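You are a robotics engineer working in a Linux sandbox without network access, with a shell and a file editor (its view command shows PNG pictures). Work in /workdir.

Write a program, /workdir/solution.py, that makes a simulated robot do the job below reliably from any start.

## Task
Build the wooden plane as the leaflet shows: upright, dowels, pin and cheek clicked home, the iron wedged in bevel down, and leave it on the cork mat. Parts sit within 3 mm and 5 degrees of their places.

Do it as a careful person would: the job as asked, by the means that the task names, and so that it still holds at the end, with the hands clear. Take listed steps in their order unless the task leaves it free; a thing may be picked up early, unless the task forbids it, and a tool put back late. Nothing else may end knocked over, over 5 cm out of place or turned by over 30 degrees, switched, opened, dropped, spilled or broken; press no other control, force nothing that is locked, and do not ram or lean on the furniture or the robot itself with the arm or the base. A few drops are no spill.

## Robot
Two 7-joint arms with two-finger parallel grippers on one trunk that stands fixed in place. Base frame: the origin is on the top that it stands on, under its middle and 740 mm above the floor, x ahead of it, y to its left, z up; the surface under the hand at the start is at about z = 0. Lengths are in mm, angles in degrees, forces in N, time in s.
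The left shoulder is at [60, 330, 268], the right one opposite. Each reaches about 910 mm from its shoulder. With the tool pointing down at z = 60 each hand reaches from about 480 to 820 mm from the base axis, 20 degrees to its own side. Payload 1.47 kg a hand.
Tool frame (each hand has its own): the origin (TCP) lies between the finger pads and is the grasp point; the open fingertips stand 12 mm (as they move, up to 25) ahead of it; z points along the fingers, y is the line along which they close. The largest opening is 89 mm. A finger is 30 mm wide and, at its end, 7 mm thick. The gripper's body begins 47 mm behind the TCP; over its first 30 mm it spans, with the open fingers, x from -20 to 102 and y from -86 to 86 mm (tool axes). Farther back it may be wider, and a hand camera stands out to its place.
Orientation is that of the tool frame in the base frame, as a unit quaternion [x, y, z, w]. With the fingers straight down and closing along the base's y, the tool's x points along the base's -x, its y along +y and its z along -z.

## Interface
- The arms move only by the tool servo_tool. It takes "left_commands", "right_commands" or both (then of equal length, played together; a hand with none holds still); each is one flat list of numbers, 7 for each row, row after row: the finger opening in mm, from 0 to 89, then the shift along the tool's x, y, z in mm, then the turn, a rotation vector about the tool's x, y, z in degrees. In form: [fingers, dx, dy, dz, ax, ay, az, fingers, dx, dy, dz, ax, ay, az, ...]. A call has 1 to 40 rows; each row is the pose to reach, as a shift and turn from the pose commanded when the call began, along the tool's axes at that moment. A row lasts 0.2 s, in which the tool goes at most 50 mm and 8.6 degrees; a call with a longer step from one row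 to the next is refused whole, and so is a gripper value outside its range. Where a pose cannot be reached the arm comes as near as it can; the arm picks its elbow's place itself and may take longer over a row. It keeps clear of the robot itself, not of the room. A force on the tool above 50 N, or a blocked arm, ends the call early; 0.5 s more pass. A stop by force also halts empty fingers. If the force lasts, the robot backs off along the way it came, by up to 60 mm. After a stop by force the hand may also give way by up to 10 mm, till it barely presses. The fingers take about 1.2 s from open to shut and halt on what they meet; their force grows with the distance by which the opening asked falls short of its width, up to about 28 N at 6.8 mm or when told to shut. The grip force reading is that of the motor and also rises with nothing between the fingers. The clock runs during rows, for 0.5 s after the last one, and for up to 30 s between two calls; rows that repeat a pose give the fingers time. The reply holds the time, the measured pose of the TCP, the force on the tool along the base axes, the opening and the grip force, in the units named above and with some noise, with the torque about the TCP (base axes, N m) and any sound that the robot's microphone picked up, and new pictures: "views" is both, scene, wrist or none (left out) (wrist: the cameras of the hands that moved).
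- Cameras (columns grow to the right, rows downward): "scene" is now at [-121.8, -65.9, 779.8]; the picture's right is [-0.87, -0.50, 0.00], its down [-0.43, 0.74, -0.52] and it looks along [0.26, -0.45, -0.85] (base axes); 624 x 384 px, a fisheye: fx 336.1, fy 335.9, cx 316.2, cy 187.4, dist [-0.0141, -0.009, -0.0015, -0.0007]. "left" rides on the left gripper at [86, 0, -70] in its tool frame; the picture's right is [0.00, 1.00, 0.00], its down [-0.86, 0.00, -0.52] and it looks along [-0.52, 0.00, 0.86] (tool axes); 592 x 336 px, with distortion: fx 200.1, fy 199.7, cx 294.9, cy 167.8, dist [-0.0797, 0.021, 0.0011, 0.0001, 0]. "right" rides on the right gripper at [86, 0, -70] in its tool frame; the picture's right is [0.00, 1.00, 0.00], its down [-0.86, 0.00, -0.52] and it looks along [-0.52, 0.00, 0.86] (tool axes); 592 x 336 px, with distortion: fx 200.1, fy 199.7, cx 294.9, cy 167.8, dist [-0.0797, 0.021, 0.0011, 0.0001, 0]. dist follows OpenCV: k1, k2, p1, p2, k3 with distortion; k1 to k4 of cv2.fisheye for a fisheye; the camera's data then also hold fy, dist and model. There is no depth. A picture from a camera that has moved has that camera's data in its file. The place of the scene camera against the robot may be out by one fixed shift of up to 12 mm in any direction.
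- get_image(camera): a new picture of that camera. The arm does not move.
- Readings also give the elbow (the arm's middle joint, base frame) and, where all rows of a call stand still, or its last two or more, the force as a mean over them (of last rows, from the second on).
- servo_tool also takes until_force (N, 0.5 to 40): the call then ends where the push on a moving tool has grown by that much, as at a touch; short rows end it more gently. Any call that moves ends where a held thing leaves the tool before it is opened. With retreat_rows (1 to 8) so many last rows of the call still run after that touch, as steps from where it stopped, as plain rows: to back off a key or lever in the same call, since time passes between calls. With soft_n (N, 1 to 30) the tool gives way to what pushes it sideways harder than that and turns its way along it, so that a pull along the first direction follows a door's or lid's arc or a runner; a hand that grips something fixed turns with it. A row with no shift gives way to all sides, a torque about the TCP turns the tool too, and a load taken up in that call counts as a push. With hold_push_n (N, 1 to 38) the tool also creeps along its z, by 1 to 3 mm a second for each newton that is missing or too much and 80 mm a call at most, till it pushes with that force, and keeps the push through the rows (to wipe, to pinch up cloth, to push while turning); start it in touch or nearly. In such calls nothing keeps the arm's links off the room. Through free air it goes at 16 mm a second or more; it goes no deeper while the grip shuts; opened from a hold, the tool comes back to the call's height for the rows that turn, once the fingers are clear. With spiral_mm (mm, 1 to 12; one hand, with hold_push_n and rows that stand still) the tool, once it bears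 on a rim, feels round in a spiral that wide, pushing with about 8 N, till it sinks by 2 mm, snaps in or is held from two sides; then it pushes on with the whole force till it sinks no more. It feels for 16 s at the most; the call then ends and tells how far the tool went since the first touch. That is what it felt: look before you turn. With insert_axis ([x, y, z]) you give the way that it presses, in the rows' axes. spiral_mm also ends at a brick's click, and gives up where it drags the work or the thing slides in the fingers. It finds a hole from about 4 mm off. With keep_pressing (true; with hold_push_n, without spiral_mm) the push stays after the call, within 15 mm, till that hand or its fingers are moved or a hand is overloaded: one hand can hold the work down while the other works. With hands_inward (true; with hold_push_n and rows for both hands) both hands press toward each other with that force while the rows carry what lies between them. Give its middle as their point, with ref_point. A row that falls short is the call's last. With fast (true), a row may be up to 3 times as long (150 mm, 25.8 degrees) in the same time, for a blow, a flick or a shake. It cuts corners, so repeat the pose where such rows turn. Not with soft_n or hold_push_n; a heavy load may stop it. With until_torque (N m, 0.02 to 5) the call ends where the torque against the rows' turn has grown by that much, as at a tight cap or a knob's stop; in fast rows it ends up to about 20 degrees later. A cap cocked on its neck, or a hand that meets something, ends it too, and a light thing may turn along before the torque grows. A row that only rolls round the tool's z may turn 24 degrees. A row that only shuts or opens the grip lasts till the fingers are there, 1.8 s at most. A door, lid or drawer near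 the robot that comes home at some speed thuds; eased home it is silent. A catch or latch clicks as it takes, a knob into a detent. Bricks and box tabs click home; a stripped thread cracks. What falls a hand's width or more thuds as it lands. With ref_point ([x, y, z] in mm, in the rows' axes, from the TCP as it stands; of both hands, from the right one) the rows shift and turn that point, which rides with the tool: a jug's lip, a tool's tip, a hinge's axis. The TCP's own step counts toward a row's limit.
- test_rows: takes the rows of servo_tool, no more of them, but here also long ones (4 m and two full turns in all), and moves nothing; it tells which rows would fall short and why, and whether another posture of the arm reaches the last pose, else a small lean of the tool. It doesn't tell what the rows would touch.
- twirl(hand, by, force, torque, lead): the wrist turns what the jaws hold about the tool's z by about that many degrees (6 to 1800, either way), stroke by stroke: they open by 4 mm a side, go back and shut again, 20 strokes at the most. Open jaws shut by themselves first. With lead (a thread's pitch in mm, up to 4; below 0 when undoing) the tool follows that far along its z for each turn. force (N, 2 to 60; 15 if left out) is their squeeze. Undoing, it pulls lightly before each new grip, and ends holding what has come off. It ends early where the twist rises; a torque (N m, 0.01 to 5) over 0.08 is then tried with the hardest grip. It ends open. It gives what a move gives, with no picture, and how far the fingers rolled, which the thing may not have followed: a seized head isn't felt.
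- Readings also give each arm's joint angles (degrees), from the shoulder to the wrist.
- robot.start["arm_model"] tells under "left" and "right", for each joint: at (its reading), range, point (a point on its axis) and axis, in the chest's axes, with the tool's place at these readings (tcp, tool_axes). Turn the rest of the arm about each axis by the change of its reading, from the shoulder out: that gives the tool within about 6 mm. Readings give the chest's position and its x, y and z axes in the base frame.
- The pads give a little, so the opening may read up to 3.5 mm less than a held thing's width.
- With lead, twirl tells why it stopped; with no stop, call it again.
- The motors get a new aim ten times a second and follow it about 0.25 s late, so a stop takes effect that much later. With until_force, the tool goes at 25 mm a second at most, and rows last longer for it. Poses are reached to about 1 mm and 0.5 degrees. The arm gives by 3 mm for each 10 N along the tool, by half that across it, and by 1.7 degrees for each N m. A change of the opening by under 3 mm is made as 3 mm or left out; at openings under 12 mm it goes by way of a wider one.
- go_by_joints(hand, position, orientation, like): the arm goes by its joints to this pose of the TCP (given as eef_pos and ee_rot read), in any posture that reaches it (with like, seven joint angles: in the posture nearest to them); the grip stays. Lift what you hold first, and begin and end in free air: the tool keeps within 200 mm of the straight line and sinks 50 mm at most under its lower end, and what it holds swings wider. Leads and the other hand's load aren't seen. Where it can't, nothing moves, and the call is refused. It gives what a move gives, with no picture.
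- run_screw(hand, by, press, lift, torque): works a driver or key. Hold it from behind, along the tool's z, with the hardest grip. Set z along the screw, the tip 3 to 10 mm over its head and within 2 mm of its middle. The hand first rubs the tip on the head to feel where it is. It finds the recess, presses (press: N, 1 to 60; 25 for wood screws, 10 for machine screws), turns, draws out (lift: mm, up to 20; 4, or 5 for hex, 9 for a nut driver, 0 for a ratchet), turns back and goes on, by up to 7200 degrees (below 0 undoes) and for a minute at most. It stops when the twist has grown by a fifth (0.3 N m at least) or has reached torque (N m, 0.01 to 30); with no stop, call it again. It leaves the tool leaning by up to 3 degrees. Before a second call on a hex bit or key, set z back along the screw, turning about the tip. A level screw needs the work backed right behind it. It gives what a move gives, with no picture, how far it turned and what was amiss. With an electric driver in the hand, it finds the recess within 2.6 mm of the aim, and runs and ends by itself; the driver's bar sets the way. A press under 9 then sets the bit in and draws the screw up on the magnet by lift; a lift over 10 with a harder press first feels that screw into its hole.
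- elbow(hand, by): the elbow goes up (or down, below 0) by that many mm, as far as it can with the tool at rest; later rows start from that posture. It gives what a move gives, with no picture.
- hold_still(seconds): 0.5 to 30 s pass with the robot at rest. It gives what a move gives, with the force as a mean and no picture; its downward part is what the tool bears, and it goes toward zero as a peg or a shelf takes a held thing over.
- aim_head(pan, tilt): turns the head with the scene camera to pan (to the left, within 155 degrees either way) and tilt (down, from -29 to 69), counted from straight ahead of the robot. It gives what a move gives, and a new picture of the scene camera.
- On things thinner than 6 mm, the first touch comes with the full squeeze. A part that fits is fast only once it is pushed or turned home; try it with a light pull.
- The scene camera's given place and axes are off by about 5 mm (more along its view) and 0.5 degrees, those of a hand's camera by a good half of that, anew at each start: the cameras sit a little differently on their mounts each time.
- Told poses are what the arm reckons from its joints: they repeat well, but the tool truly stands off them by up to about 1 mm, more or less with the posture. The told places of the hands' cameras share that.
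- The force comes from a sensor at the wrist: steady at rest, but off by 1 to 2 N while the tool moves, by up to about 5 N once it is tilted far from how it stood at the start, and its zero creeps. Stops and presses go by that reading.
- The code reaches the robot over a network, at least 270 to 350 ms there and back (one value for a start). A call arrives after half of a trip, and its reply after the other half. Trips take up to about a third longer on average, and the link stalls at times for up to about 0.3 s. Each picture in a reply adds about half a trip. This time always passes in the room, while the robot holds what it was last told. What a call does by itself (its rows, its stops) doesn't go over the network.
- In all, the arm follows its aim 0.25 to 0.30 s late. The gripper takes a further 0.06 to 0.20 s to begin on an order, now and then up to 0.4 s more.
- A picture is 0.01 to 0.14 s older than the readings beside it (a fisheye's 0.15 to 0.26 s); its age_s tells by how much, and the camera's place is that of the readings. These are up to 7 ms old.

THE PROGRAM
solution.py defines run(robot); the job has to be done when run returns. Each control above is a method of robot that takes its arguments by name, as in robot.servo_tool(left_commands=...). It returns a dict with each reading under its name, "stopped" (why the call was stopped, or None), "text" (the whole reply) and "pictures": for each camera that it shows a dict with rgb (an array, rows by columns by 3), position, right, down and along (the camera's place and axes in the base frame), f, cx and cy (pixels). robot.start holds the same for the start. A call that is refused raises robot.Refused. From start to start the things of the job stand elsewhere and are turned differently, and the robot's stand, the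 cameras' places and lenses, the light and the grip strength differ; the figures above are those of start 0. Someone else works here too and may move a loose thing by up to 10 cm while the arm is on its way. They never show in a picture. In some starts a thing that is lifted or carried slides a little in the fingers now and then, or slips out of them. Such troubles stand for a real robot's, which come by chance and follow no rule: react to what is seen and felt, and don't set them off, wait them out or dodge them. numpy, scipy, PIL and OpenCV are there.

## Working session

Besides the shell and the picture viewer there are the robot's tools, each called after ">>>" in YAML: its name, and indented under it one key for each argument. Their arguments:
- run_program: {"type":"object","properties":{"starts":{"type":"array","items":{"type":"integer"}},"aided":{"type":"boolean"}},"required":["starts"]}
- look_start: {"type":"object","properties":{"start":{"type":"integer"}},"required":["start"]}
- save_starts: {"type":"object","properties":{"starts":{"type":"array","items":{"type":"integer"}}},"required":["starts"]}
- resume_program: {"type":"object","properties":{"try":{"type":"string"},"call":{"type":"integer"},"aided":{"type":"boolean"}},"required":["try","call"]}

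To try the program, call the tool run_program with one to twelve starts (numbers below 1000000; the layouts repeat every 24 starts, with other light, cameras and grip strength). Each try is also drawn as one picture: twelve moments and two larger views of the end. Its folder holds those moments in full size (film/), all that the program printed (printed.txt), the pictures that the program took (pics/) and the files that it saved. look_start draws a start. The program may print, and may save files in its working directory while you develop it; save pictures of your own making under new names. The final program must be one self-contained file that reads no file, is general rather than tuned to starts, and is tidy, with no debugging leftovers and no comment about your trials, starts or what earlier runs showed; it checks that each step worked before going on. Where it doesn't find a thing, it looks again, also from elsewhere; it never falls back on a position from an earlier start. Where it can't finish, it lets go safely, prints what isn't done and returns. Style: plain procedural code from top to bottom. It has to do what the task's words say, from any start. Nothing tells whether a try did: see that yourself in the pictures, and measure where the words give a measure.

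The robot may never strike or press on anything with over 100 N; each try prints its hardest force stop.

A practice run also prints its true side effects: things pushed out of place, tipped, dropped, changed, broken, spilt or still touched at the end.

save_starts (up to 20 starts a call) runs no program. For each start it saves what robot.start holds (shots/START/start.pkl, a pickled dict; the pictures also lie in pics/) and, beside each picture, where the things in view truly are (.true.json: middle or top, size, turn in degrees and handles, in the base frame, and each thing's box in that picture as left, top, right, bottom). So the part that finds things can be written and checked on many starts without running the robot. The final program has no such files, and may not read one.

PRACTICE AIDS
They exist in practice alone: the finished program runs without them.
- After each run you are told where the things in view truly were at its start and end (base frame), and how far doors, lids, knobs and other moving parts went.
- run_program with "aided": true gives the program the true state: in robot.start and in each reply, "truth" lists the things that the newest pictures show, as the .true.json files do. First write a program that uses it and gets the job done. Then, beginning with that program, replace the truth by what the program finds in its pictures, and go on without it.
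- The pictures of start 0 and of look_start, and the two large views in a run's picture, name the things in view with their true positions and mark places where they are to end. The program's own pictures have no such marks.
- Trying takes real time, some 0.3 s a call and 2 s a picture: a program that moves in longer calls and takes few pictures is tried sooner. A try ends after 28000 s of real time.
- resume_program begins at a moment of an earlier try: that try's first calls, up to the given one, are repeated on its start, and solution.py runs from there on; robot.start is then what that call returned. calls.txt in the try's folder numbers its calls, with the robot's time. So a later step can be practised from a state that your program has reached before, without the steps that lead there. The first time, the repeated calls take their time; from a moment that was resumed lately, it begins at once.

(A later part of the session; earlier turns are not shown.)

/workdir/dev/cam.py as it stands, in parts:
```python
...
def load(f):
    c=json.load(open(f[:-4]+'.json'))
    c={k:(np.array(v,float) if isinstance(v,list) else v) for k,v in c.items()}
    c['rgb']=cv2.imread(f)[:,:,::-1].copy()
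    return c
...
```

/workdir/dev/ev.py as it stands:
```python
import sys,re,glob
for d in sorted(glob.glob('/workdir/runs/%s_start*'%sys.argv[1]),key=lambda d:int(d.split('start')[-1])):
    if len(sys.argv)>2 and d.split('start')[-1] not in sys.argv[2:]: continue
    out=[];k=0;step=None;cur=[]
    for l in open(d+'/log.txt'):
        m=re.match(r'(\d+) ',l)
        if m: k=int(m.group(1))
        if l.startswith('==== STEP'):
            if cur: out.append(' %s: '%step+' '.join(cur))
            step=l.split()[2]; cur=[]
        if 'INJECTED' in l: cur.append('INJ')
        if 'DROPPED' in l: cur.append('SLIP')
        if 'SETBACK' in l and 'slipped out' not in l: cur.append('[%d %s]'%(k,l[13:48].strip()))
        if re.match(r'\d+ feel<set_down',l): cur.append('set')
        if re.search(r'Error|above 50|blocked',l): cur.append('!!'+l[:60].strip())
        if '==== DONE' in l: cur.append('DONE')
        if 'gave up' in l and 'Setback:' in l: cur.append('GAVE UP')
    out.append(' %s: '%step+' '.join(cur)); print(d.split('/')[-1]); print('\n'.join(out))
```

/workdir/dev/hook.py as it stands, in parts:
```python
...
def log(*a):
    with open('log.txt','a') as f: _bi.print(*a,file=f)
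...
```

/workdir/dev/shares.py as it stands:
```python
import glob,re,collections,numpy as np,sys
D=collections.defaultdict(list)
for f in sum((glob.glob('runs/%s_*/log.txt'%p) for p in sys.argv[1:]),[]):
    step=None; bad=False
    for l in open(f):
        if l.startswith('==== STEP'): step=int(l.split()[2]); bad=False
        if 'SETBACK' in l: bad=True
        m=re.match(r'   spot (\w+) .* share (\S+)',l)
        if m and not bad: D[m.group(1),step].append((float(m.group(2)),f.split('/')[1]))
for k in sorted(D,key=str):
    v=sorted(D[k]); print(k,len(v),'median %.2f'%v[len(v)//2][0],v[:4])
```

>>> run_program:
  starts: [132,133,134,135,136,137,138,139,140,141,142,143]
  aided: true

```text
start 132: the program ran to its end; ended at 818 s after 410 calls; force stops 0; side effects: none; picture: runs/054_start132/film.png
truly, at the start (base frame, mm): cork mat top [165.0, -330.0, 4.0], turned -90.0 degrees; cherry plane cheek middle [200.0, -341.0, 9.0], turned -84.0 degrees; heel block middle [159.0, -123.0, 20.0], turned -84.0 degrees; toe block middle [1.0, -148.0, 20.0], turned -110.0 degrees; thick plane iron middle [225.0, -541.0, 18.0], turned -73.0 degrees; plane wedge middle [159.0, -562.0, 21.0], turned -73.0 degrees; plane dowel middle [241.0, -38.0, 36.0], turned -93.0 degrees; plane dowel middle [239.0, -72.0, 36.0], turned -93.0 degrees; plane dowel middle [236.0, -140.0, 36.0], turned -93.0 degrees; plane dowel middle [234.0, -174.0, 36.0], turned -93.0 degrees; brass cross pin middle [237.0, -106.0, 36.0], turned -93.0 degrees; walnut plane cheek middle [21.0, -584.0, 5.0], turned -76.0 degrees; ribbed rest middle [192.0, -551.0, 8.0], turned -73.0 degrees; wooden plane leaflet middle [461.0, -220.0, 133.0], turned -77.0 degrees;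 dowel block middle [237.0, -106.0, 12.0], turned -93.0 degrees; raised panel middle [225.0, 108.0, 9.0], turned -90.0 degrees
truly, at the end (base frame, mm): cork mat top [165.0, -330.0, 4.0], turned -90.0 degrees; cherry plane cheek middle [276.0, -336.0, 30.0], turned -90.0 degrees; heel block middle [251.0, -298.0, 30.0], turned -90.0 degrees; toe block middle [252.0, -397.0, 30.0], turned -90.0 degrees; thick plane iron middle [252.0, -315.0, 47.0], turned -90.0 degrees; plane wedge middle [252.0, -323.0, 50.0], turned -89.0 degrees; plane dowel middle [250.0, -264.0, 28.0], turned -90.0 degrees; plane dowel middle [250.0, -310.0, 20.0], turned -90.0 degrees; plane dowel middle [251.0, -390.0, 18.0], turned 90.0 degrees; plane dowel middle [251.0, -412.0, 34.0], turned 90.0 degrees; brass cross pin middle [250.0, -343.0, 39.0], turned -90.0 degrees; walnut plane cheek middle [227.0, -336.0, 30.0], turned -90.0 degrees; wooden plane leaflet middle [461.0, -220.0, 133.0], turned -77.0 degrees; dowel block middle [238.0, -106.0, 12.0], turned -93.0 degrees; ribbed rest middle [192.0, -551.0, 8.0], turned -73.0 degrees; panelled door leaflet middle [479.0, 420.0, 133.0], turned -90.0 degrees

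start 133: the program ran to its end; ended at 726 s after 379 calls; force stops 0; side effects: none; picture: runs/054_start133/film.png
truly, at the start (base frame, mm): cork mat top [165.0, -330.0, 4.0], turned -90.0 degrees; cherry plane cheek middle [201.0, -338.0, 9.0], turned -90.0 degrees; heel block middle [191.0, -128.0, 20.0], turned -91.0 degrees; toe block middle [88.0, -105.0, 20.0], turned -75.0 degrees; thick plane iron middle [277.0, -573.0, 18.0], turned -111.0 degrees; plane wedge middle [212.0, -548.0, 21.0], turned -111.0 degrees; plane dowel middle [266.0, -57.0, 36.0], turned -84.0 degrees; plane dowel middle [273.0, -125.0, 36.0], turned -84.0 degrees; plane dowel middle [276.0, -158.0, 36.0], turned -84.0 degrees; brass cross pin middle [270.0, -91.0, 36.0], turned -84.0 degrees; walnut plane cheek middle [4.0, -565.0, 5.0], turned -102.0 degrees; wooden plane leaflet middle [475.0, -253.0, 133.0], turned -90.0 degrees; ribbed rest middle [245.0, -561.0, 8.0], turned -111.0 degrees; dowel block middle [270.0, -91.0, 12.0], turned -84.0 degrees; raised panel middle [225.0, 108.0, 9.0], turned -90.0 degrees
truly, at the end (base frame, mm): cork mat top [165.0, -330.0, 4.0], turned -90.0 degrees; cherry plane cheek middle [278.0, -336.0, 30.0], turned -89.0 degrees; heel block middle [252.0, -298.0, 30.0], turned -89.0 degrees; toe block middle [254.0, -397.0, 30.0], turned -89.0 degrees; thick plane iron middle [252.0, -316.0, 47.0], turned -89.0 degrees; plane wedge middle [253.0, -323.0, 50.0], turned -89.0 degrees; brass cross pin middle [252.0, -343.0, 39.0], turned -89.0 degrees; walnut plane cheek middle [228.0, -337.0, 30.0], turned -89.0 degrees; wooden plane leaflet middle [475.0, -253.0, 133.0], turned -90.0 degrees; ribbed rest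 middle [245.0, -561.0, 8.0], turned -111.0 degrees; dowel block middle [267.0, -91.0, 12.0], turned -84.0 degrees; panelled door leaflet middle [479.0, 420.0, 133.0], turned -90.0 degrees; raised panel middle [225.0, 200.0, 9.0], turned -90.0 degrees; raised panel middle [225.0, 108.0, 9.0], turned -90.0 degrees

start 134: the program ran to its end; ended at 713 s after 361 calls; force stops 0; side effects: none; picture: runs/054_start134/film.png
truly, at the start (base frame, mm): cork mat top [165.0, -330.0, 4.0], turned -90.0 degrees; cherry plane cheek middle [187.0, -329.0, 9.0], turned -98.0 degrees; heel block middle [166.0, -74.0, 20.0], turned -69.0 degrees; toe block middle [31.0, -143.0, 20.0], turned -113.0 degrees; thick plane iron middle [219.0, -569.0, 18.0], turned -86.0 degrees; plane wedge middle [149.0, -574.0, 21.0], turned -86.0 degrees; plane dowel middle [253.0, -39.0, 36.0], turned -73.0 degrees; plane dowel middle [263.0, -71.0, 36.0], turned -73.0 degrees; plane dowel middle [283.0, -136.0, 36.0], turned -73.0 degrees; plane dowel middle [293.0, -169.0, 36.0], turned -73.0 degrees; brass cross pin middle [273.0, -104.0, 36.0], turned -73.0 degrees; walnut plane cheek middle [38.0, -569.0, 5.0], turned -100.0 degrees; wooden plane leaflet middle [448.0, -228.0, 133.0], turned -88.0 degrees; ribbed rest middle [184.0, -571.0, 8.0], turned -86.0 degrees; dowel block middle [273.0, -104.0, 12.0], turned -73.0 degrees; raised panel middle [225.0, 108.0, 9.0], turned -90.0 degrees
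truly, at the end (base frame, mm): cork mat top [165.0, -330.0, 4.0], turned -90.0 degrees; cherry plane cheek middle [275.0, -333.0, 30.0], turned -90.0 degrees; heel block middle [250.0, -295.0, 30.0], turned -90.0 degrees; toe block middle [250.0, -395.0, 30.0], turned -90.0 degrees; thick plane iron middle [249.0, -313.0, 46.0], turned -90.0 degrees; plane wedge middle [250.0, -319.0, 51.0], turned -90.0 degrees; plane dowel middle [249.0, -261.0, 28.0], turned -90.0 degrees; plane dowel middle [249.0, -307.0, 20.0], turned -90.0 degrees; plane dowel middle [248.0, -387.0, 18.0], turned -90.0 degrees; plane dowel middle [248.0, -409.0, 34.0], turned -90.0 degrees; brass cross pin middle [249.0, -340.0, 39.0], turned -90.0 degrees; walnut plane cheek middle [225.0, -333.0, 30.0], turned -90.0 degrees; wooden plane leaflet middle [448.0, -228.0, 133.0], turned -88.0 degrees; dowel block middle [273.0, -104.0, 12.0], turned -73.0 degrees; ribbed rest middle [185.0, -571.0, 8.0], turned -86.0 degrees; panelled door leaflet middle [479.0, 420.0, 133.0], turned -90.0 degrees

start 135: the program ran to its end; ended at 804 s after 392 calls; force stops 0; side effects: none; picture: runs/054_start135/film.png
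truly, at the start (base frame, mm): cork mat top [165.0, -330.0, 4.0], turned -90.0 degrees; cherry plane cheek middle [216.0, -337.0, 9.0], turned -91.0 degrees; heel block middle [156.0, -82.0, 20.0], turned -100.0 degrees; toe block middle [48.0, -126.0, 20.0], turned -64.0 degrees; thick plane iron middle [233.0, -602.0, 18.0], turned -119.0 degrees; plane wedge middle [171.0, -568.0, 21.0], turned -119.0 degrees; plane dowel middle [255.0, -1.0, 36.0], turned -90.0 degrees; plane dowel middle [255.0, -35.0, 36.0], turned -90.0 degrees; plane dowel middle [255.0, -103.0, 36.0], turned -90.0 degrees; plane dowel middle [255.0, -137.0, 36.0], turned -90.0 degrees; brass cross pin middle [255.0, -69.0, 36.0], turned -90.0 degrees; walnut plane cheek middle [-9.0, -564.0, 5.0], turned -86.0 degrees; ribbed rest middle [202.0, -585.0, 8.0], turned -119.0 degrees; wooden plane leaflet middle [468.0, -262.0, 133.0], turned -87.0 degrees; dowel block middle [255.0, -69.0, 12.0], turned -90.0 degrees; raised panel middle [225.0, 108.0, 9.0], turned -90.0 degrees
truly, at the end (base frame, mm): cork mat top [165.0, -330.0, 4.0], turned -90.0 degrees; cherry plane cheek middle [276.0, -334.0, 30.0], turned -89.0 degrees; heel block middle [251.0, -297.0, 30.0], turned -89.0 degrees; toe block middle [252.0, -396.0, 30.0], turned -89.0 degrees; thick plane iron middle [251.0, -314.0, 47.0], turned -89.0 degrees; plane wedge middle [251.0, -322.0, 49.0], turned -89.0 degrees; brass cross pin middle [250.0, -341.0, 39.0], turned -89.0 degrees; walnut plane cheek middle [227.0, -335.0, 30.0], turned -89.0 degrees; wooden plane leaflet middle [468.0, -262.0, 133.0], turned -87.0 degrees; dowel block middle [254.0, -69.0, 12.0], turned -90.0 degrees; ribbed rest middle [202.0,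 -585.0, 8.0], turned -119.0 degrees; panelled door leaflet middle [479.0, 420.0, 133.0], turned -90.0 degrees; raised panel middle [225.0, 200.0, 9.0], turned -90.0 degrees; raised panel middle [225.0, 108.0, 9.0], turned -90.0 degrees

start 136: the program ran to its end; ended at 759 s after 363 calls; force stops 0; side effects: none; picture: runs/054_start136/film.png
truly, at the start (base frame, mm): cork mat top [165.0, -330.0, 4.0], turned -90.0 degrees; cherry plane cheek middle [213.0, -336.0, 9.0], turned -95.0 degrees; heel block middle [172.0, -92.0, 20.0], turned -78.0 degrees; toe block middle [39.0, -109.0, 20.0], turned -115.0 degrees; thick plane iron middle [229.0, -575.0, 18.0], turned -70.0 degrees; plane wedge middle [163.0, -598.0, 21.0], turned -70.0 degrees; plane dowel middle [261.0, -15.0, 36.0], turned -87.0 degrees; plane dowel middle [263.0, -49.0, 36.0], turned -87.0 degrees; plane dowel middle [267.0, -117.0, 36.0], turned -87.0 degrees; plane dowel middle [269.0, -151.0, 36.0], turned -87.0 degrees; brass cross pin middle [265.0, -83.0, 36.0], turned -87.0 degrees; walnut plane cheek middle [8.0, -561.0, 5.0], turned -79.0 degrees; ribbed rest middle [196.0, -587.0, 8.0], turned -70.0 degrees; dowel block middle [265.0, -83.0, 12.0], turned -87.0 degrees; wooden plane leaflet middle [444.0, -347.0, 133.0], turned -85.0 degrees; raised panel middle [225.0, 108.0, 9.0], turned -90.0 degrees
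truly, at the end (base frame, mm): cork mat top [165.0, -330.0, 4.0], turned -90.0 degrees; cherry plane cheek middle [277.0, -336.0, 30.0], turned -91.0 degrees; heel block middle [253.0, -297.0, 30.0], turned -91.0 degrees; toe block middle [252.0, -396.0, 30.0], turned -91.0 degrees; thick plane iron middle [254.0, -315.0, 47.0], turned -91.0 degrees; plane wedge middle [253.0, -322.0, 50.0], turned -91.0 degrees; plane dowel middle [252.0, -263.0, 28.0], turned -91.0 degrees; plane dowel middle [252.0, -309.0, 20.0], turned -91.0 degrees; plane dowel middle [250.0, -389.0, 18.0], turned -91.0 degrees; plane dowel middle [250.0, -411.0, 34.0], turned -91.0 degrees; brass cross pin middle [251.0, -342.0, 39.0], turned -91.0 degrees; walnut plane cheek middle [228.0, -335.0, 30.0], turned -91.0 degrees; wooden plane leaflet middle [444.0, -347.0, 133.0], turned -85.0 degrees; dowel block middle [262.0, -83.0, 12.0], turned -87.0 degrees; ribbed rest middle [196.0, -587.0, 8.0], turned -70.0 degrees; panelled door leaflet middle [479.0, 420.0, 133.0], turned -90.0 degrees

start 137: the program ran to its end; ended at 724 s after 363 calls; force stops 0; side effects: none; picture: runs/054_start137/film.png
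truly, at the start (base frame, mm): cork mat top [165.0, -330.0, 4.0], turned -90.0 degrees; cherry plane cheek middle [176.0, -333.0, 9.0], turned -91.0 degrees; heel block middle [151.0, -97.0, 20.0], turned -85.0 degrees; toe block middle [50.0, -145.0, 20.0], turned -71.0 degrees; thick plane iron middle [254.0, -583.0, 18.0], turned -86.0 degrees; plane wedge middle [184.0, -587.0, 21.0], turned -86.0 degrees; plane dowel middle [290.0, -5.0, 36.0], turned -94.0 degrees; plane dowel middle [288.0, -39.0, 36.0], turned -94.0 degrees; plane dowel middle [283.0, -106.0, 36.0], turned -94.0 degrees; plane dowel middle [281.0, -140.0, 36.0], turned -94.0 degrees; brass cross pin middle [286.0, -73.0, 36.0], turned -94.0 degrees; walnut plane cheek middle [95.0, -604.0, 5.0], turned -90.0 degrees; dowel block middle [286.0, -73.0, 12.0], turned -94.0 degrees; ribbed rest middle [219.0, -585.0, 8.0], turned -86.0 degrees; wooden plane leaflet middle [465.0, -400.0, 133.0], turned -105.0 degrees; raised panel middle [225.0, 108.0, 9.0], turned -90.0 degrees
truly, at the end (base frame, mm): cork mat top [165.0, -330.0, 4.0], turned -90.0 degrees; cherry plane cheek middle [278.0, -336.0, 30.0], turned -91.0 degrees; heel block middle [254.0, -298.0, 30.0], turned -91.0 degrees; toe block middle [253.0, -397.0, 30.0], turned -91.0 degrees; thick plane iron middle [255.0, -316.0, 47.0], turned -91.0 degrees; plane wedge middle [255.0, -323.0, 50.0], turned -91.0 degrees; brass cross pin middle [252.0, -343.0, 39.0], turned -91.0 degrees; walnut plane cheek middle [229.0, -336.0, 30.0], turned -91.0 degrees; wooden plane leaflet middle [465.0, -400.0, 133.0], turned -105.0 degrees; dowel block middle [286.0, -72.0, 12.0], turned -94.0 degrees; ribbed rest middle [219.0, -585.0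, 8.0], turned -86.0 degrees; panelled door leaflet middle [479.0, 420.0, 133.0], turned -90.0 degrees; raised panel middle [225.0, 200.0, 9.0], turned -90.0 degrees; raised panel middle [225.0, 108.0, 9.0], turned -90.0 degrees

start 138: the program ran to its end; ended at 881 s after 419 calls; force stops 0; side effects: none; picture: runs/054_start138/film.png
truly, at the start (base frame, mm): cork mat top [165.0, -330.0, 4.0], turned -90.0 degrees; cherry plane cheek middle [217.0, -320.0, 9.0], turned -86.0 degrees; heel block middle [145.0, -77.0, 20.0], turned -97.0 degrees; toe block middle [4.0, -153.0, 20.0], turned -106.0 degrees; thick plane iron middle [266.0, -576.0, 18.0], turned -67.0 degrees; plane wedge middle [202.0, -604.0, 21.0], turned -67.0 degrees; plane dowel middle [238.0, -40.0, 36.0], turned -83.0 degrees; plane dowel middle [242.0, -74.0, 36.0], turned -83.0 degrees; plane dowel middle [250.0, -141.0, 36.0], turned -83.0 degrees; plane dowel middle [255.0, -175.0, 36.0], turned -83.0 degrees; brass cross pin middle [246.0, -107.0, 36.0], turned -83.0 degrees; walnut plane cheek middle [64.0, -616.0, 5.0], turned -72.0 degrees; wooden plane leaflet middle [476.0, -197.0, 133.0], turned -87.0 degrees; ribbed rest middle [234.0, -590.0, 8.0], turned -67.0 degrees; dowel block middle [246.0, -107.0, 12.0], turned -83.0 degrees; raised panel middle [225.0, 108.0, 9.0], turned -90.0 degrees
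truly, at the end (base frame, mm): cork mat top [165.0, -330.0, 4.0], turned -90.0 degrees; cherry plane cheek middle [276.0, -335.0, 30.0], turned -91.0 degrees; heel block middle [252.0, -296.0, 30.0], turned -91.0 degrees; toe block middle [251.0, -396.0, 30.0], turned -91.0 degrees; thick plane iron middle [251.0, -314.0, 47.0], turned -91.0 degrees; plane wedge middle [252.0, -322.0, 49.0], turned -91.0 degrees; brass cross pin middle [250.0, -341.0, 39.0], turned -91.0 degrees; walnut plane cheek middle [227.0, -334.0, 30.0], turned -91.0 degrees; wooden plane leaflet middle [476.0, -197.0, 133.0], turned -87.0 degrees; dowel block middle [247.0, -108.0, 12.0], turned -82.0 degrees; ribbed rest middle [234.0, -590.0, 8.0], turned -67.0 degrees; panelled door leaflet middle [479.0, 420.0, 133.0], turned -90.0 degrees; raised panel middle [225.0, 200.0, 9.0], turned -90.0 degrees; raised panel middle [225.0, 108.0, 9.0], turned -90.0 degrees

start 139: the program ran to its end; ended at 738 s after 363 calls; force stops 0; side effects: none; picture: runs/054_start139/film.png
truly, at the start (base frame, mm): cork mat top [165.0, -330.0, 4.0], turned -90.0 degrees; cherry plane cheek middle [204.0, -331.0, 9.0], turned -103.0 degrees; heel block middle [175.0, -110.0, 20.0], turned -68.0 degrees; toe block middle [57.0, -132.0, 20.0], turned -83.0 degrees; thick plane iron middle [267.0, -596.0, 18.0], turned -93.0 degrees; plane wedge middle [197.0, -593.0, 21.0], turned -93.0 degrees; plane dowel middle [269.0, -34.0, 36.0], turned -88.0 degrees; plane dowel middle [271.0, -68.0, 36.0], turned -88.0 degrees; plane dowel middle [273.0, -136.0, 36.0], turned -88.0 degrees; plane dowel middle [274.0, -170.0, 36.0], turned -88.0 degrees; brass cross pin middle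 [272.0, -102.0, 36.0], turned -88.0 degrees; walnut plane cheek middle [90.0, -577.0, 5.0], turned -83.0 degrees; dowel block middle [272.0, -102.0, 12.0], turned -88.0 degrees; ribbed rest middle [232.0, -595.0, 8.0], turned -93.0 degrees; raised panel middle [225.0, 108.0, 9.0], turned -90.0 degrees; wooden plane leaflet middle [456.0, -329.0, 133.0], turned -101.0 degrees
truly, at the end (base frame, mm): cork mat top [165.0, -330.0, 4.0], turned -90.0 degrees; cherry plane cheek middle [278.0, -337.0, 30.0], turned -90.0 degrees; heel block middle [253.0, -299.0, 30.0], turned -90.0 degrees; toe block middle [253.0, -398.0, 30.0], turned -90.0 degrees; thick plane iron middle [254.0, -316.0, 47.0], turned -90.0 degrees; plane wedge middle [254.0, -324.0, 49.0], turned -90.0 degrees; plane dowel middle [252.0, -264.0, 28.0], turned -90.0 degrees; plane dowel middle [252.0, -310.0, 20.0], turned -90.0 degrees; plane dowel middle [251.0, -390.0, 18.0], turned -90.0 degrees; plane dowel middle [251.0, -413.0, 34.0], turned -90.0 degrees; brass cross pin middle [252.0, -343.0, 39.0], turned -90.0 degrees; walnut plane cheek middle [228.0, -336.0, 30.0], turned -90.0 degrees; wooden plane leaflet middle [456.0, -329.0, 133.0], turned -101.0 degrees; dowel block middle [276.0, -102.0, 12.0], turned -88.0 degrees; ribbed rest middle [232.0, -595.0, 8.0], turned -93.0 degrees; panelled door leaflet middle [479.0, 420.0, 133.0], turned -90.0 degrees

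start 140: the program ran to its end; ended at 768 s after 389 calls; force stops 0; side effects: none; picture: runs/054_start140/film.png
truly, at the start (base frame, mm): cork mat top [165.0, -330.0, 4.0], turned -90.0 degrees; cherry plane cheek middle [223.0, -337.0, 9.0], turned -90.0 degrees; heel block middle [142.0, -88.0, 20.0], turned -80.0 degrees; toe block middle [46.0, -113.0, 20.0], turned -73.0 degrees; thick plane iron middle [240.0, -545.0, 18.0], turned -69.0 degrees; walnut plane cheek middle [6.0, -558.0, 5.0], turned -103.0 degrees; wooden plane leaflet middle [467.0, -374.0, 133.0], turned -106.0 degrees; dowel block middle [228.0, -59.0, 12.0], turned -81.0 degrees; ribbed rest middle [208.0, -557.0, 8.0], turned -69.0 degrees; raised panel middle [225.0, 108.0, 9.0], turned -90.0 degrees; raised panel middle [225.0, 200.0, 9.0], turned -90.0 degrees
truly, at the end (base frame, mm): cork mat top [165.0, -330.0, 4.0], turned -90.0 degrees; cherry plane cheek middle [278.0, -337.0, 30.0], turned -90.0 degrees; heel block middle [254.0, -299.0, 30.0], turned -90.0 degrees; toe block middle [253.0, -398.0, 30.0], turned -90.0 degrees; thick plane iron middle [255.0, -317.0, 46.0], turned -90.0 degrees; plane wedge middle [254.0, -323.0, 51.0], turned -90.0 degrees; brass cross pin middle [252.0, -344.0, 39.0], turned -90.0 degrees; walnut plane cheek middle [229.0, -337.0, 30.0], turned -90.0 degrees; wooden plane leaflet middle [467.0, -374.0, 133.0], turned -106.0 degrees; ribbed rest middle [208.0, -557.0, 8.0], turned -69.0 degrees; dowel block middle [228.0, -59.0, 12.0], turned -81.0 degrees; panelled door leaflet middle [479.0, 420.0, 133.0], turned -90.0 degrees; raised panel middle [225.0, 200.0, 9.0], turned -90.0 degrees; raised panel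 middle [225.0, 108.0, 9.0], turned -90.0 degrees

start 141: the program ran to its end; ended at 773 s after 372 calls; force stops 0; side effects: none; picture: runs/054_start141/film.png
truly, at the start (base frame, mm): cork mat top [165.0, -330.0, 4.0], turned -90.0 degrees; cherry plane cheek middle [178.0, -329.0, 9.0], turned -92.0 degrees; heel block middle [197.0, -131.0, 20.0], turned -91.0 degrees; toe block middle [70.0, -97.0, 20.0], turned -102.0 degrees; thick plane iron middle [254.0, -536.0, 18.0], turned -66.0 degrees; plane dowel middle [265.0, -35.0, 36.0], turned -86.0 degrees; plane dowel middle [267.0, -69.0, 36.0], turned -86.0 degrees; plane dowel middle [272.0, -137.0, 36.0], turned -86.0 degrees; plane dowel middle [274.0, -171.0, 36.0], turned -86.0 degrees; brass cross pin middle [270.0, -103.0, 36.0], turned -86.0 degrees; walnut plane cheek middle [10.0, -573.0, 5.0], turned -98.0 degrees; wooden plane leaflet middle [433.0, -317.0, 133.0], turned -91.0 degrees; ribbed rest middle [222.0, -551.0, 8.0], turned -66.0 degrees; dowel block middle [270.0, -103.0, 12.0], turned -86.0 degrees; raised panel middle [225.0, 108.0, 9.0], turned -90.0 degrees; raised panel middle [225.0, 200.0, 9.0], turned -90.0 degrees
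truly, at the end (base frame, mm): cork mat top [165.0, -330.0, 4.0], turned -90.0 degrees; cherry plane cheek middle [278.0, -338.0, 30.0], turned -91.0 degrees; heel block middle [254.0, -300.0, 30.0], turned -91.0 degrees; toe block middle [252.0, -399.0, 30.0], turned -91.0 degrees; thick plane iron middle [254.0, -318.0, 46.0], turned -91.0 degrees; plane wedge middle [254.0, -324.0, 50.0], turned -91.0 degrees; plane dowel middle [253.0, -266.0, 28.0], turned -91.0 degrees; plane dowel middle [252.0, -312.0, 20.0], turned -91.0 degrees; plane dowel middle [251.0, -392.0, 18.0], turned -91.0 degrees; plane dowel middle [251.0, -414.0, 34.0], turned -91.0 degrees; brass cross pin middle [252.0, -344.0, 39.0], turned -91.0 degrees; walnut plane cheek middle [229.0, -337.0, 30.0], turned -91.0 degrees; wooden plane leaflet middle [433.0, -317.0, 133.0], turned -91.0 degrees; dowel block middle [270.0, -103.0, 12.0], turned -86.0 degrees; ribbed rest middle [222.0, -551.0, 8.0], turned -66.0 degrees; panelled door leaflet middle [479.0, 420.0, 133.0], turned -90.0 degrees

start 142: the program ran to its end; ended at 882 s after 433 calls; force stops 0; side effects: none; picture: runs/054_start142/film.png
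truly, at the start (base frame, mm): cork mat top [165.0, -330.0, 4.0], turned -90.0 degrees; cherry plane cheek middle [187.0, -323.0, 9.0], turned -98.0 degrees; heel block middle [150.0, -118.0, 20.0], turned -75.0 degrees; toe block middle [20.0, -103.0, 20.0], turned -91.0 degrees; thick plane iron middle [231.0, -547.0, 18.0], turned -92.0 degrees; plane wedge middle [161.0, -545.0, 21.0], turned -92.0 degrees; plane dowel middle [258.0, -44.0, 36.0], turned -90.0 degrees; plane dowel middle [258.0, -78.0, 36.0], turned -90.0 degrees; plane dowel middle [259.0, -146.0, 36.0], turned -90.0 degrees; plane dowel middle [259.0, -180.0, 36.0], turned -90.0 degrees; brass cross pin middle [258.0, -112.0, 36.0], turned -90.0 degrees; walnut plane cheek middle [41.0, -612.0, 5.0], turned -85.0 degrees; wooden plane leaflet middle [451.0, -292.0, 133.0], turned -96.0 degrees; ribbed rest middle [196.0, -546.0, 8.0], turned -92.0 degrees; dowel block middle [258.0, -112.0, 12.0], turned -90.0 degrees; raised panel middle [225.0, 108.0, 9.0], turned -90.0 degrees
truly, at the end (base frame, mm): cork mat top [165.0, -330.0, 4.0], turned -90.0 degrees; cherry plane cheek middle [276.0, -333.0, 30.0], turned -90.0 degrees; heel block middle [252.0, -295.0, 30.0], turned -90.0 degrees; toe block middle [252.0, -394.0, 30.0], turned -90.0 degrees; thick plane iron middle [252.0, -312.0, 47.0], turned -90.0 degrees; plane wedge middle [252.0, -321.0, 49.0], turned -90.0 degrees; brass cross pin middle [250.0, -339.0, 39.0], turned -90.0 degrees; walnut plane cheek middle [227.0, -332.0, 31.0], turned -90.0 degrees; wooden plane leaflet middle [451.0, -292.0, 133.0], turned -96.0 degrees; dowel block middle [259.0, -112.0, 12.0], turned -89.0 degrees; ribbed rest middle [196.0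, -546.0, 8.0], turned -92.0 degrees; panelled door leaflet middle [479.0, 420.0, 133.0], turned -90.0 degrees; raised panel middle [225.0, 200.0, 9.0], turned -90.0 degrees; raised panel middle [225.0, 108.0, 9.0], turned -90.0 degrees

start 143: the program ran to its end; ended at 900 s after 412 calls; force stops 0; side effects: none; picture: runs/054_start143/film.png
truly, at the start (base frame, mm): cork mat top [165.0, -330.0, 4.0], turned -90.0 degrees; cherry plane cheek middle [206.0, -334.0, 9.0], turned -70.0 degrees; heel block middle [174.0, -80.0, 20.0], turned -57.0 degrees; toe block middle [5.0, -154.0, 20.0], turned -85.0 degrees; thick plane iron middle [278.0, -521.0, 18.0], turned -78.0 degrees; plane wedge middle [209.0, -536.0, 21.0], turned -78.0 degrees; plane dowel middle [266.0, -28.0, 36.0], turned -90.0 degrees; plane dowel middle [266.0, -62.0, 36.0], turned -90.0 degrees; plane dowel middle [265.0, -130.0, 36.0], turned -90.0 degrees; plane dowel middle [265.0, -164.0, 36.0], turned -90.0 degrees; brass cross pin middle [265.0, -96.0, 36.0], turned -90.0 degrees; walnut plane cheek middle [88.0, -603.0, 5.0], turned -82.0 degrees; wooden plane leaflet middle [418.0, -220.0, 133.0], turned -87.0 degrees; ribbed rest middle [243.0, -529.0, 8.0], turned -78.0 degrees; dowel block middle [265.0, -96.0, 12.0], turned -90.0 degrees; raised panel middle [225.0, 108.0, 9.0], turned -90.0 degrees
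truly, at the end (base frame, mm): cork mat top [165.0, -330.0, 4.0], turned -90.0 degrees; cherry plane cheek middle [278.0, -334.0, 30.0], turned -90.0 degrees; heel block middle [253.0, -296.0, 30.0], turned -91.0 degrees; toe block middle [253.0, -395.0, 30.0], turned -90.0 degrees; thick plane iron middle [254.0, -314.0, 47.0], turned -91.0 degrees; plane wedge middle [253.0, -321.0, 50.0], turned -90.0 degrees; brass cross pin middle [252.0, -341.0, 39.0], turned -90.0 degrees; walnut plane cheek middle [228.0, -334.0, 30.0], turned -90.0 degrees; wooden plane leaflet middle [418.0, -220.0, 133.0], turned -87.0 degrees; ribbed rest middle [243.0, -529.0, 8.0], turned -78.0 degrees; dowel block middle [266.0, -95.0, 12.0], turned -90.0 degrees; panelled door leaflet middle [479.0, 420.0, 133.0], turned -90.0 degrees; raised panel middle [225.0, 200.0, 9.0], turned -90.0 degrees; raised panel middle [225.0, 108.0, 9.0], turned -90.0 degrees; hinge stile middle [285.0, 400.0, 9.0], turned -90.0 degrees
```

```bash
cd /workdir; python dev/ev.py 054 | tr '\n' ' ' | sed 's/054_/\n/g'; echo; python dev/shares.py 054 | grep -E "upright|iron|'block', [26]"; grep -h -E "drive|CHECK wedge" runs/054_start13[45]/log.txt
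```

```text
start132  14: DONE 
start133  14: DONE 
start134  14: DONE 
start135  13: SLIP  14: DONE 
start136  14: DONE 
start137  14: DONE 
start138  1: [32 the fingers did not close on the pa]  13: [331 the part has slid in the fingers]  14: DONE 
start139  14: DONE 
start140  14: DONE 
start141  14: DONE 
start142  11: [299 the body did not roll onto its sole]  14: DONE 
start143  8: [226 the part has slid in the fingers]  14: DONE 
('block', 2) 12 median 0.97 [(0.96, '054_start135'), (0.96, '054_start136'), (0.96, '054_start143'), (0.97, '054_start133')]
('block', 6) 12 median 0.99 [(0.97, '054_start141'), (0.97, '054_start142'), (0.98, '054_start133'), (0.98, '054_start138')]
('iron', 13) 12 median 0.99 [(0.97, '054_start137'), (0.98, '054_start138'), (0.98, '054_start141'), (0.98, '054_start142')]
('upright', 11) 12 median 0.72 [(0.18, '054_start142'), (0.69, '054_start134'), (0.7, '054_start135'), (0.7, '054_start136')]
('upright', 12) 24 median 0.55 [(0.46, '054_start142'), (0.48, '054_start142'), (0.49, '054_start133'), (0.49, '054_start136')]
('upright', 13) 12 median 0.54 [(0.49, '054_start142'), (0.52, '054_start134'), (0.53, '054_start136'), (0.53, '054_start137')]
('upright', 14) 12 median 0.50 [(0.44, '054_start137'), (0.45, '054_start143'), (0.47, '054_start139'), (0.49, '054_start142')]
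319 feel<drive_home<fit_blade {'until_force': 5} t628 [250.5, -284.7, 100.6] F [-0.5, -1.2, 0.3] w 38.1 q 28 -82 -89 172 -43 70 -80 TOUCH 
==== STEP 14 drive in the wedge
346 drive_home<fit_blade  t687 [250.9, -309.2, 88.8] F [-1.1, 0.6, 3.0] w 38.1 q 21 -49 -72 172 -10 55 -112  
   drive -2.8 sunk -2.9 F 3.3
347 drive_home<fit_blade  t689 [250.7, -310.3, 87.5] F [-0.6, 0.7, 4.6] w 38.1 q 21 -48 -72 172 -10 55 -112  
   drive -1.5 sunk -1.6 F 4.7
348 drive_home<fit_blade  t690 [250.9, -310.7, 87.0] F [-1.2, 0.8, 4.6] w 38.1 q 22 -48 -72 172 -10 55 -112  
   drive -0.3 sunk -1.1 F 4.8
349 drive_home<fit_blade  t691 [250.8, -312.4, 85.9] F [-1.8, -1.1, 3.5] w 38.1 q 22 -48 -73 171 -10 55 -112  
   drive 1.0 sunk -0.0 F 4.1
350 drive_home<fit_blade  t692 [250.9, -313.3, 84.6] F [-0.4, -0.6, 5.8] w 38.1 q 22 -48 -73 171 -10 55 -113  
   drive 2.2 sunk 1.3 F 5.8
351 drive_home<fit_blade  t694 [250.9, -313.8, 84.1] F [-0.6, 0.0, 7.8] w 38.1 q 22 -48 -74 171 -10 55 -113  
   drive 3.5 sunk 1.8 F 7.8
   CHECK wedge [ 2.13 -0.81  0.  ] 0.78
344 feel<drive_home<fit_blade {'until_force': 5} t708 [250.8, -290.3, 100.2] F [-0.2, -1.5, 0.5] w 38.0 q 28 -80 -87 171 -41 69 -82  
==== STEP 14 drive in the wedge
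371 drive_home<fit_blade  t769 [250.5, -310.8, 88.3] F [-0.2, 1.3, 0.3] w 38.0 q 27 -62 -84 170 -28 61 -98  
   drive -2.8 sunk -3.1 F 1.3
372 drive_home<fit_blade  t770 [250.7, -311.5, 87.2] F [-0.9, 1.5, 3.4] w 38.0 q 27 -62 -84 170 -28 61 -98  
   drive -1.5 sunk -2.0 F 3.8
373 drive_home<fit_blade  t771 [250.5, -312.2, 86.7] F [-0.8, 1.2, 3.3] w 38.0 q 27 -62 -84 170 -28 61 -98  
   drive -0.3 sunk -1.5 F 3.6
374 drive_home<fit_blade  t773 [250.6, -313.4, 85.2] F [-0.5, 1.2, 3.5] w 38.0 q 27 -62 -84 170 -28 60 -99  
   drive 1.0 sunk -0.0 F 3.7
375 drive_home<fit_blade  t774 [250.8, -313.6, 84.9] F [-1.2, 1.1, 3.5] w 38.0 q 27 -62 -84 170 -28 60 -99  
   drive 2.2 sunk 0.3 F 3.9
376 drive_home<fit_blade  t775 [250.8, -314.4, 84.2] F [-0.9, 2.0, 5.4] w 38.0 q 27 -62 -85 170 -29 60 -99  
   drive 3.5 sunk 1.0 F 5.8
377 drive_home<fit_blade  t777 [251.0, -314.6, 84.0] F [-2.4, 1.5, 7.9] w 38.0 q 27 -62 -85 169 -29 60 -99  
   drive 4.7 sunk 1.2 F 8.4
378 drive_home<fit_blade  t778 [250.9, -314.8, 83.9] F [-1.4, 3.8, 11.9] w 38.0 q 27 -62 -85 169 -29 60 -99  
   drive 6.0 sunk 1.3 F 12.6
379 drive_home<fit_blade  t779 [251.0, -315.0, 83.8] F [0.7, 6.4, 16.3] w 38.0 q 27 -62 -85 169 -28 60 -99  
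   drive 7.2 sunk 1.4 F 17.5
380 drive_home<fit_blade  t780 [251.1, -315.2, 83.8] F [-2.5, 7.0, 20.3] w 38.0 q 27 -62 -85 169 -28 60 -100  
   drive 8.5 sunk 1.4 F 21.6
381 drive_home<fit_blade  t782 [251.1, -315.3, 83.7] F [-1.0, 9.3, 24.1] w 38.0 q 27 -62 -86 169 -28 60 -100  
   drive 9.7 sunk 1.5 F 25.9
382 drive_home<fit_blade  t783 [251.1, -315.3, 83.7] F [-1.1, 9.3, 27.9] w 38.0 q 28 -62 -86 169 -28 61 -100  
   drive 11.0 sunk 1.5 F 29.4
   CHECK wedge [ 3.4  0.7 -0. ] 0.78
```

```bash
cd /workdir; cat > dev/wedges.py <<'E'
import glob,re,sys,numpy as np,pickle
rows=[]
for f in sum((sorted(glob.glob('runs/%s_*/log.txt'%p)) for p in sys.argv[1:]),[]):
    t=open(f).read()
    if 'STEP 14' not in t or 'DONE' not in t: continue
    t=t.split('STEP 14')[1]
    D=[tuple(map(float,m)) for m in re.findall(r'drive (\S+) sunk (\S+) F (\S+)',t)]
    c=re.findall(r'CHECK wedge \[\s*(\S+)',t)
    p=pickle.load(open(sorted(glob.glob(f[:-8]+'/p[0-9]*.pkl'))[-1],'rb'))
    T={x['name']:x for x in p['truth'] or [] if 'centre' in x}
    if 'plane wedge' not in T: continue
    b=(np.array(T['cherry plane cheek']['centre'])+T['walnut plane cheek']['centre'])/2
    w=np.array(T['plane wedge']['centre'])-b; i=np.array(T['thick plane iron']['centre'])-b
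    rows.append((D[-1][2],'%s along %.1f  w %s i %s check %s  '%(f.split('/')[1][-12:],-((w[1]-12.85)+(w[2]+30-49.9))/2**.5,w[1:],i[1:],c[-1]) +' '.join('%.1f:%d'%d[1:] for d in D[-7:])))
for r in sorted(rows): print(r[1])
E
python dev/wedges.py '04[3-7]' '05*'
```

```text
054_start134 along -1.6  w [14. 21.] i [20. 16.] check 2.13  -2.9:3 -1.6:4 -1.1:4 -0.0:4 1.3:5 1.8:7
043_start26 along 0.2  w [12.5 20. ] i [20.5 17. ] check 4.75  -3.2:2 -2.2:4 -1.7:4 -0.3:4 0.6:5 1.0:8 1.8:9
054_start138 along 0.9  w [12.5 19. ] i [20.5 17. ] check 3.97  -2.6:3 -2.2:5 -0.7:4 -0.2:3 0.7:5 1.4:6 2.3:10
043_start35 along 1.2  w [12. 19.] i [20. 17.] check 4.36  -3.4:4 -2.1:4 -1.8:3 -0.6:4 0.5:5 1.0:7 1.7:10
046_start42 along 1.2  w [12. 19.] i [20. 17.] check 5.78  -2.0:2 -1.2:4 -0.1:4 0.4:6 0.8:6 1.4:9 1.9:10
054_start141 along -0.5  w [13.5 20. ] i [19.5 16. ] check 4.35  -2.4:3 -2.1:3 -0.9:4 0.1:5 0.6:7 1.0:8 1.6:12
054_start142 along 1.9  w [11.5 18.5] i [20.5 16.5] check 4.21  -1.9:5 -1.3:5 -0.8:7 0.0:8 0.7:12 1.1:13 1.6:17
054_start139 along 0.9  w [12.5 19. ] i [20.5 17. ] check 5.32  -1.5:4 -0.4:4 0.3:4 0.8:8 1.2:8 1.4:13 1.5:17
046_start47 along -0.2  w [13. 20.] i [21. 17.] check 2.48  -1.5:5 -0.6:5 0.1:7 0.5:8 1.2:11 1.4:17 1.6:21
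043_start28 along -0.5  w [13.5 20. ] i [20.5 17. ] check 3.52  -0.2:4 0.0:5 0.7:8 1.0:8 1.3:13 1.4:17 1.5:23
043_start33 along -0.2  w [13. 20.] i [20. 17.] check 4.22  -0.3:5 0.7:5 0.9:9 1.0:13 1.1:17 1.2:21 1.2:26
054_start143 along -0.2  w [13. 20.] i [20. 17.] check 3.34  -0.4:3 0.1:6 0.3:8 0.4:13 0.5:17 0.5:21 0.6:26
046_start46 along -0.2  w [13. 20.] i [20. 17.] check 3.34  -0.4:5 -0.0:8 0.5:8 0.8:13 1.0:17 1.0:22 1.1:26
051_start4 along -1.6  w [14. 21.] i [20. 16.] check 3.26  -0.6:6 0.4:10 0.8:11 1.1:16 1.0:18 1.1:22 1.2:26
052_start11 along -0.2  w [13. 20.] i [20. 17.] check 4.53  -0.3:6 -0.0:9 0.8:11 0.9:13 1.1:18 1.2:22 1.3:26
043_start29 along 0.2  w [12.5 20. ] i [20.5 17. ] check 4.81  0.4:5 0.7:6 0.8:11 1.0:15 1.0:19 1.1:22 1.2:26
043_start30 along -0.9  w [14. 20.] i [21. 17.] check 4.48  -0.2:7 0.2:7 0.9:12 1.0:17 1.1:17 0.9:22 1.0:26
046_start43 along 0.2  w [12.5 20. ] i [20.5 17. ] check 3.35  -0.2:5 0.3:8 0.9:10 1.0:13 1.1:17 1.2:22 1.3:27
054_start137 along -0.2  w [13. 20.] i [20. 17.] check 3.84  -0.6:5 0.3:6 0.5:9 0.6:14 0.8:18 0.8:22 0.9:27
046_start41 along -0.2  w [13. 20.] i [20. 17.] check 4.98  -0.1:6 0.4:8 1.0:11 1.2:13 1.2:18 1.4:22 1.5:27
046_start45 along -0.5  w [13.5 20. ] i [20.5 17. ] check 3.34  0.0:4 0.6:8 0.7:9 0.9:14 0.9:18 1.0:23 1.0:27
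043_start24 along 0.2  w [12.5 20. ] i [20.5 17. ] check 3.64  0.3:6 0.6:7 1.1:9 1.2:14 1.2:19 1.2:23 1.3:27
054_start132 along -0.2  w [13. 20.] i [21. 17.] check 4.59  0.5:6 0.7:8 0.9:11 1.1:16 1.1:20 1.2:24 1.2:27
054_start140 along -1.6  w [14. 21.] i [20. 16.] check 1.52  0.0:5 0.2:8 0.2:12 0.3:16 0.3:20 0.4:23 0.1:27
046_start44 along -0.2  w [13. 20.] i [20. 17.] check 4.62  0.3:4 0.8:8 0.8:9 0.9:14 0.9:18 1.0:23 1.0:28
051_start0 along -0.2  w [13. 20.] i [20. 17.] check 4.96  0.5:4 0.9:8 1.2:13 1.3:16 1.4:20 1.4:24 1.5:28
046_start37 along 0.5  w [13. 19.] i [21. 17.] check 5.24  -0.8:7 -0.3:8 0.3:12 0.5:18 0.7:18 0.8:22 0.8:28
043_start25 along -0.2  w [13. 20.] i [20. 17.] check 2.12  0.4:6 0.5:8 0.6:13 0.6:16 0.7:21 0.7:24 0.8:28
043_start27 along -1.9  w [14.5 21. ] i [20.5 16. ] check 4.46  -0.6:4 0.5:6 0.6:10 0.7:14 0.7:18 0.7:24 0.7:28
046_start38 along -0.2  w [13. 20.] i [20. 17.] check 3.34  -0.1:5 0.2:5 0.7:9 0.8:15 0.9:19 1.0:24 1.1:28
054_start136 along -0.5  w [13.5 20. ] i [20.5 17. ] check 3.6  -0.0:6 0.5:10 0.5:11 0.6:15 0.6:20 0.7:25 0.7:29
054_start135 along 0.9  w [12.5 19. ] i [20.5 17. ] check 3.4  1.0:5 1.2:8 1.3:12 1.4:17 1.4:21 1.5:25 1.5:29
043_start32 along -0.5  w [13.5 20. ] i [20.5 17. ] check 3.38  -0.2:9 0.5:9 0.8:14 0.9:18 1.0:21 1.1:25 1.1:29
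046_start39 along 0.2  w [12.5 20. ] i [20.5 17. ] check 4.33  0.5:8 0.6:7 1.1:13 1.2:19 1.3:20 1.3:24 1.1:30
054_start133 along -0.5  w [13.5 20. ] i [20.5 17. ] check 3.55  -0.3:7 0.2:9 0.6:12 0.8:18 0.8:19 0.9:23 0.9:31
```

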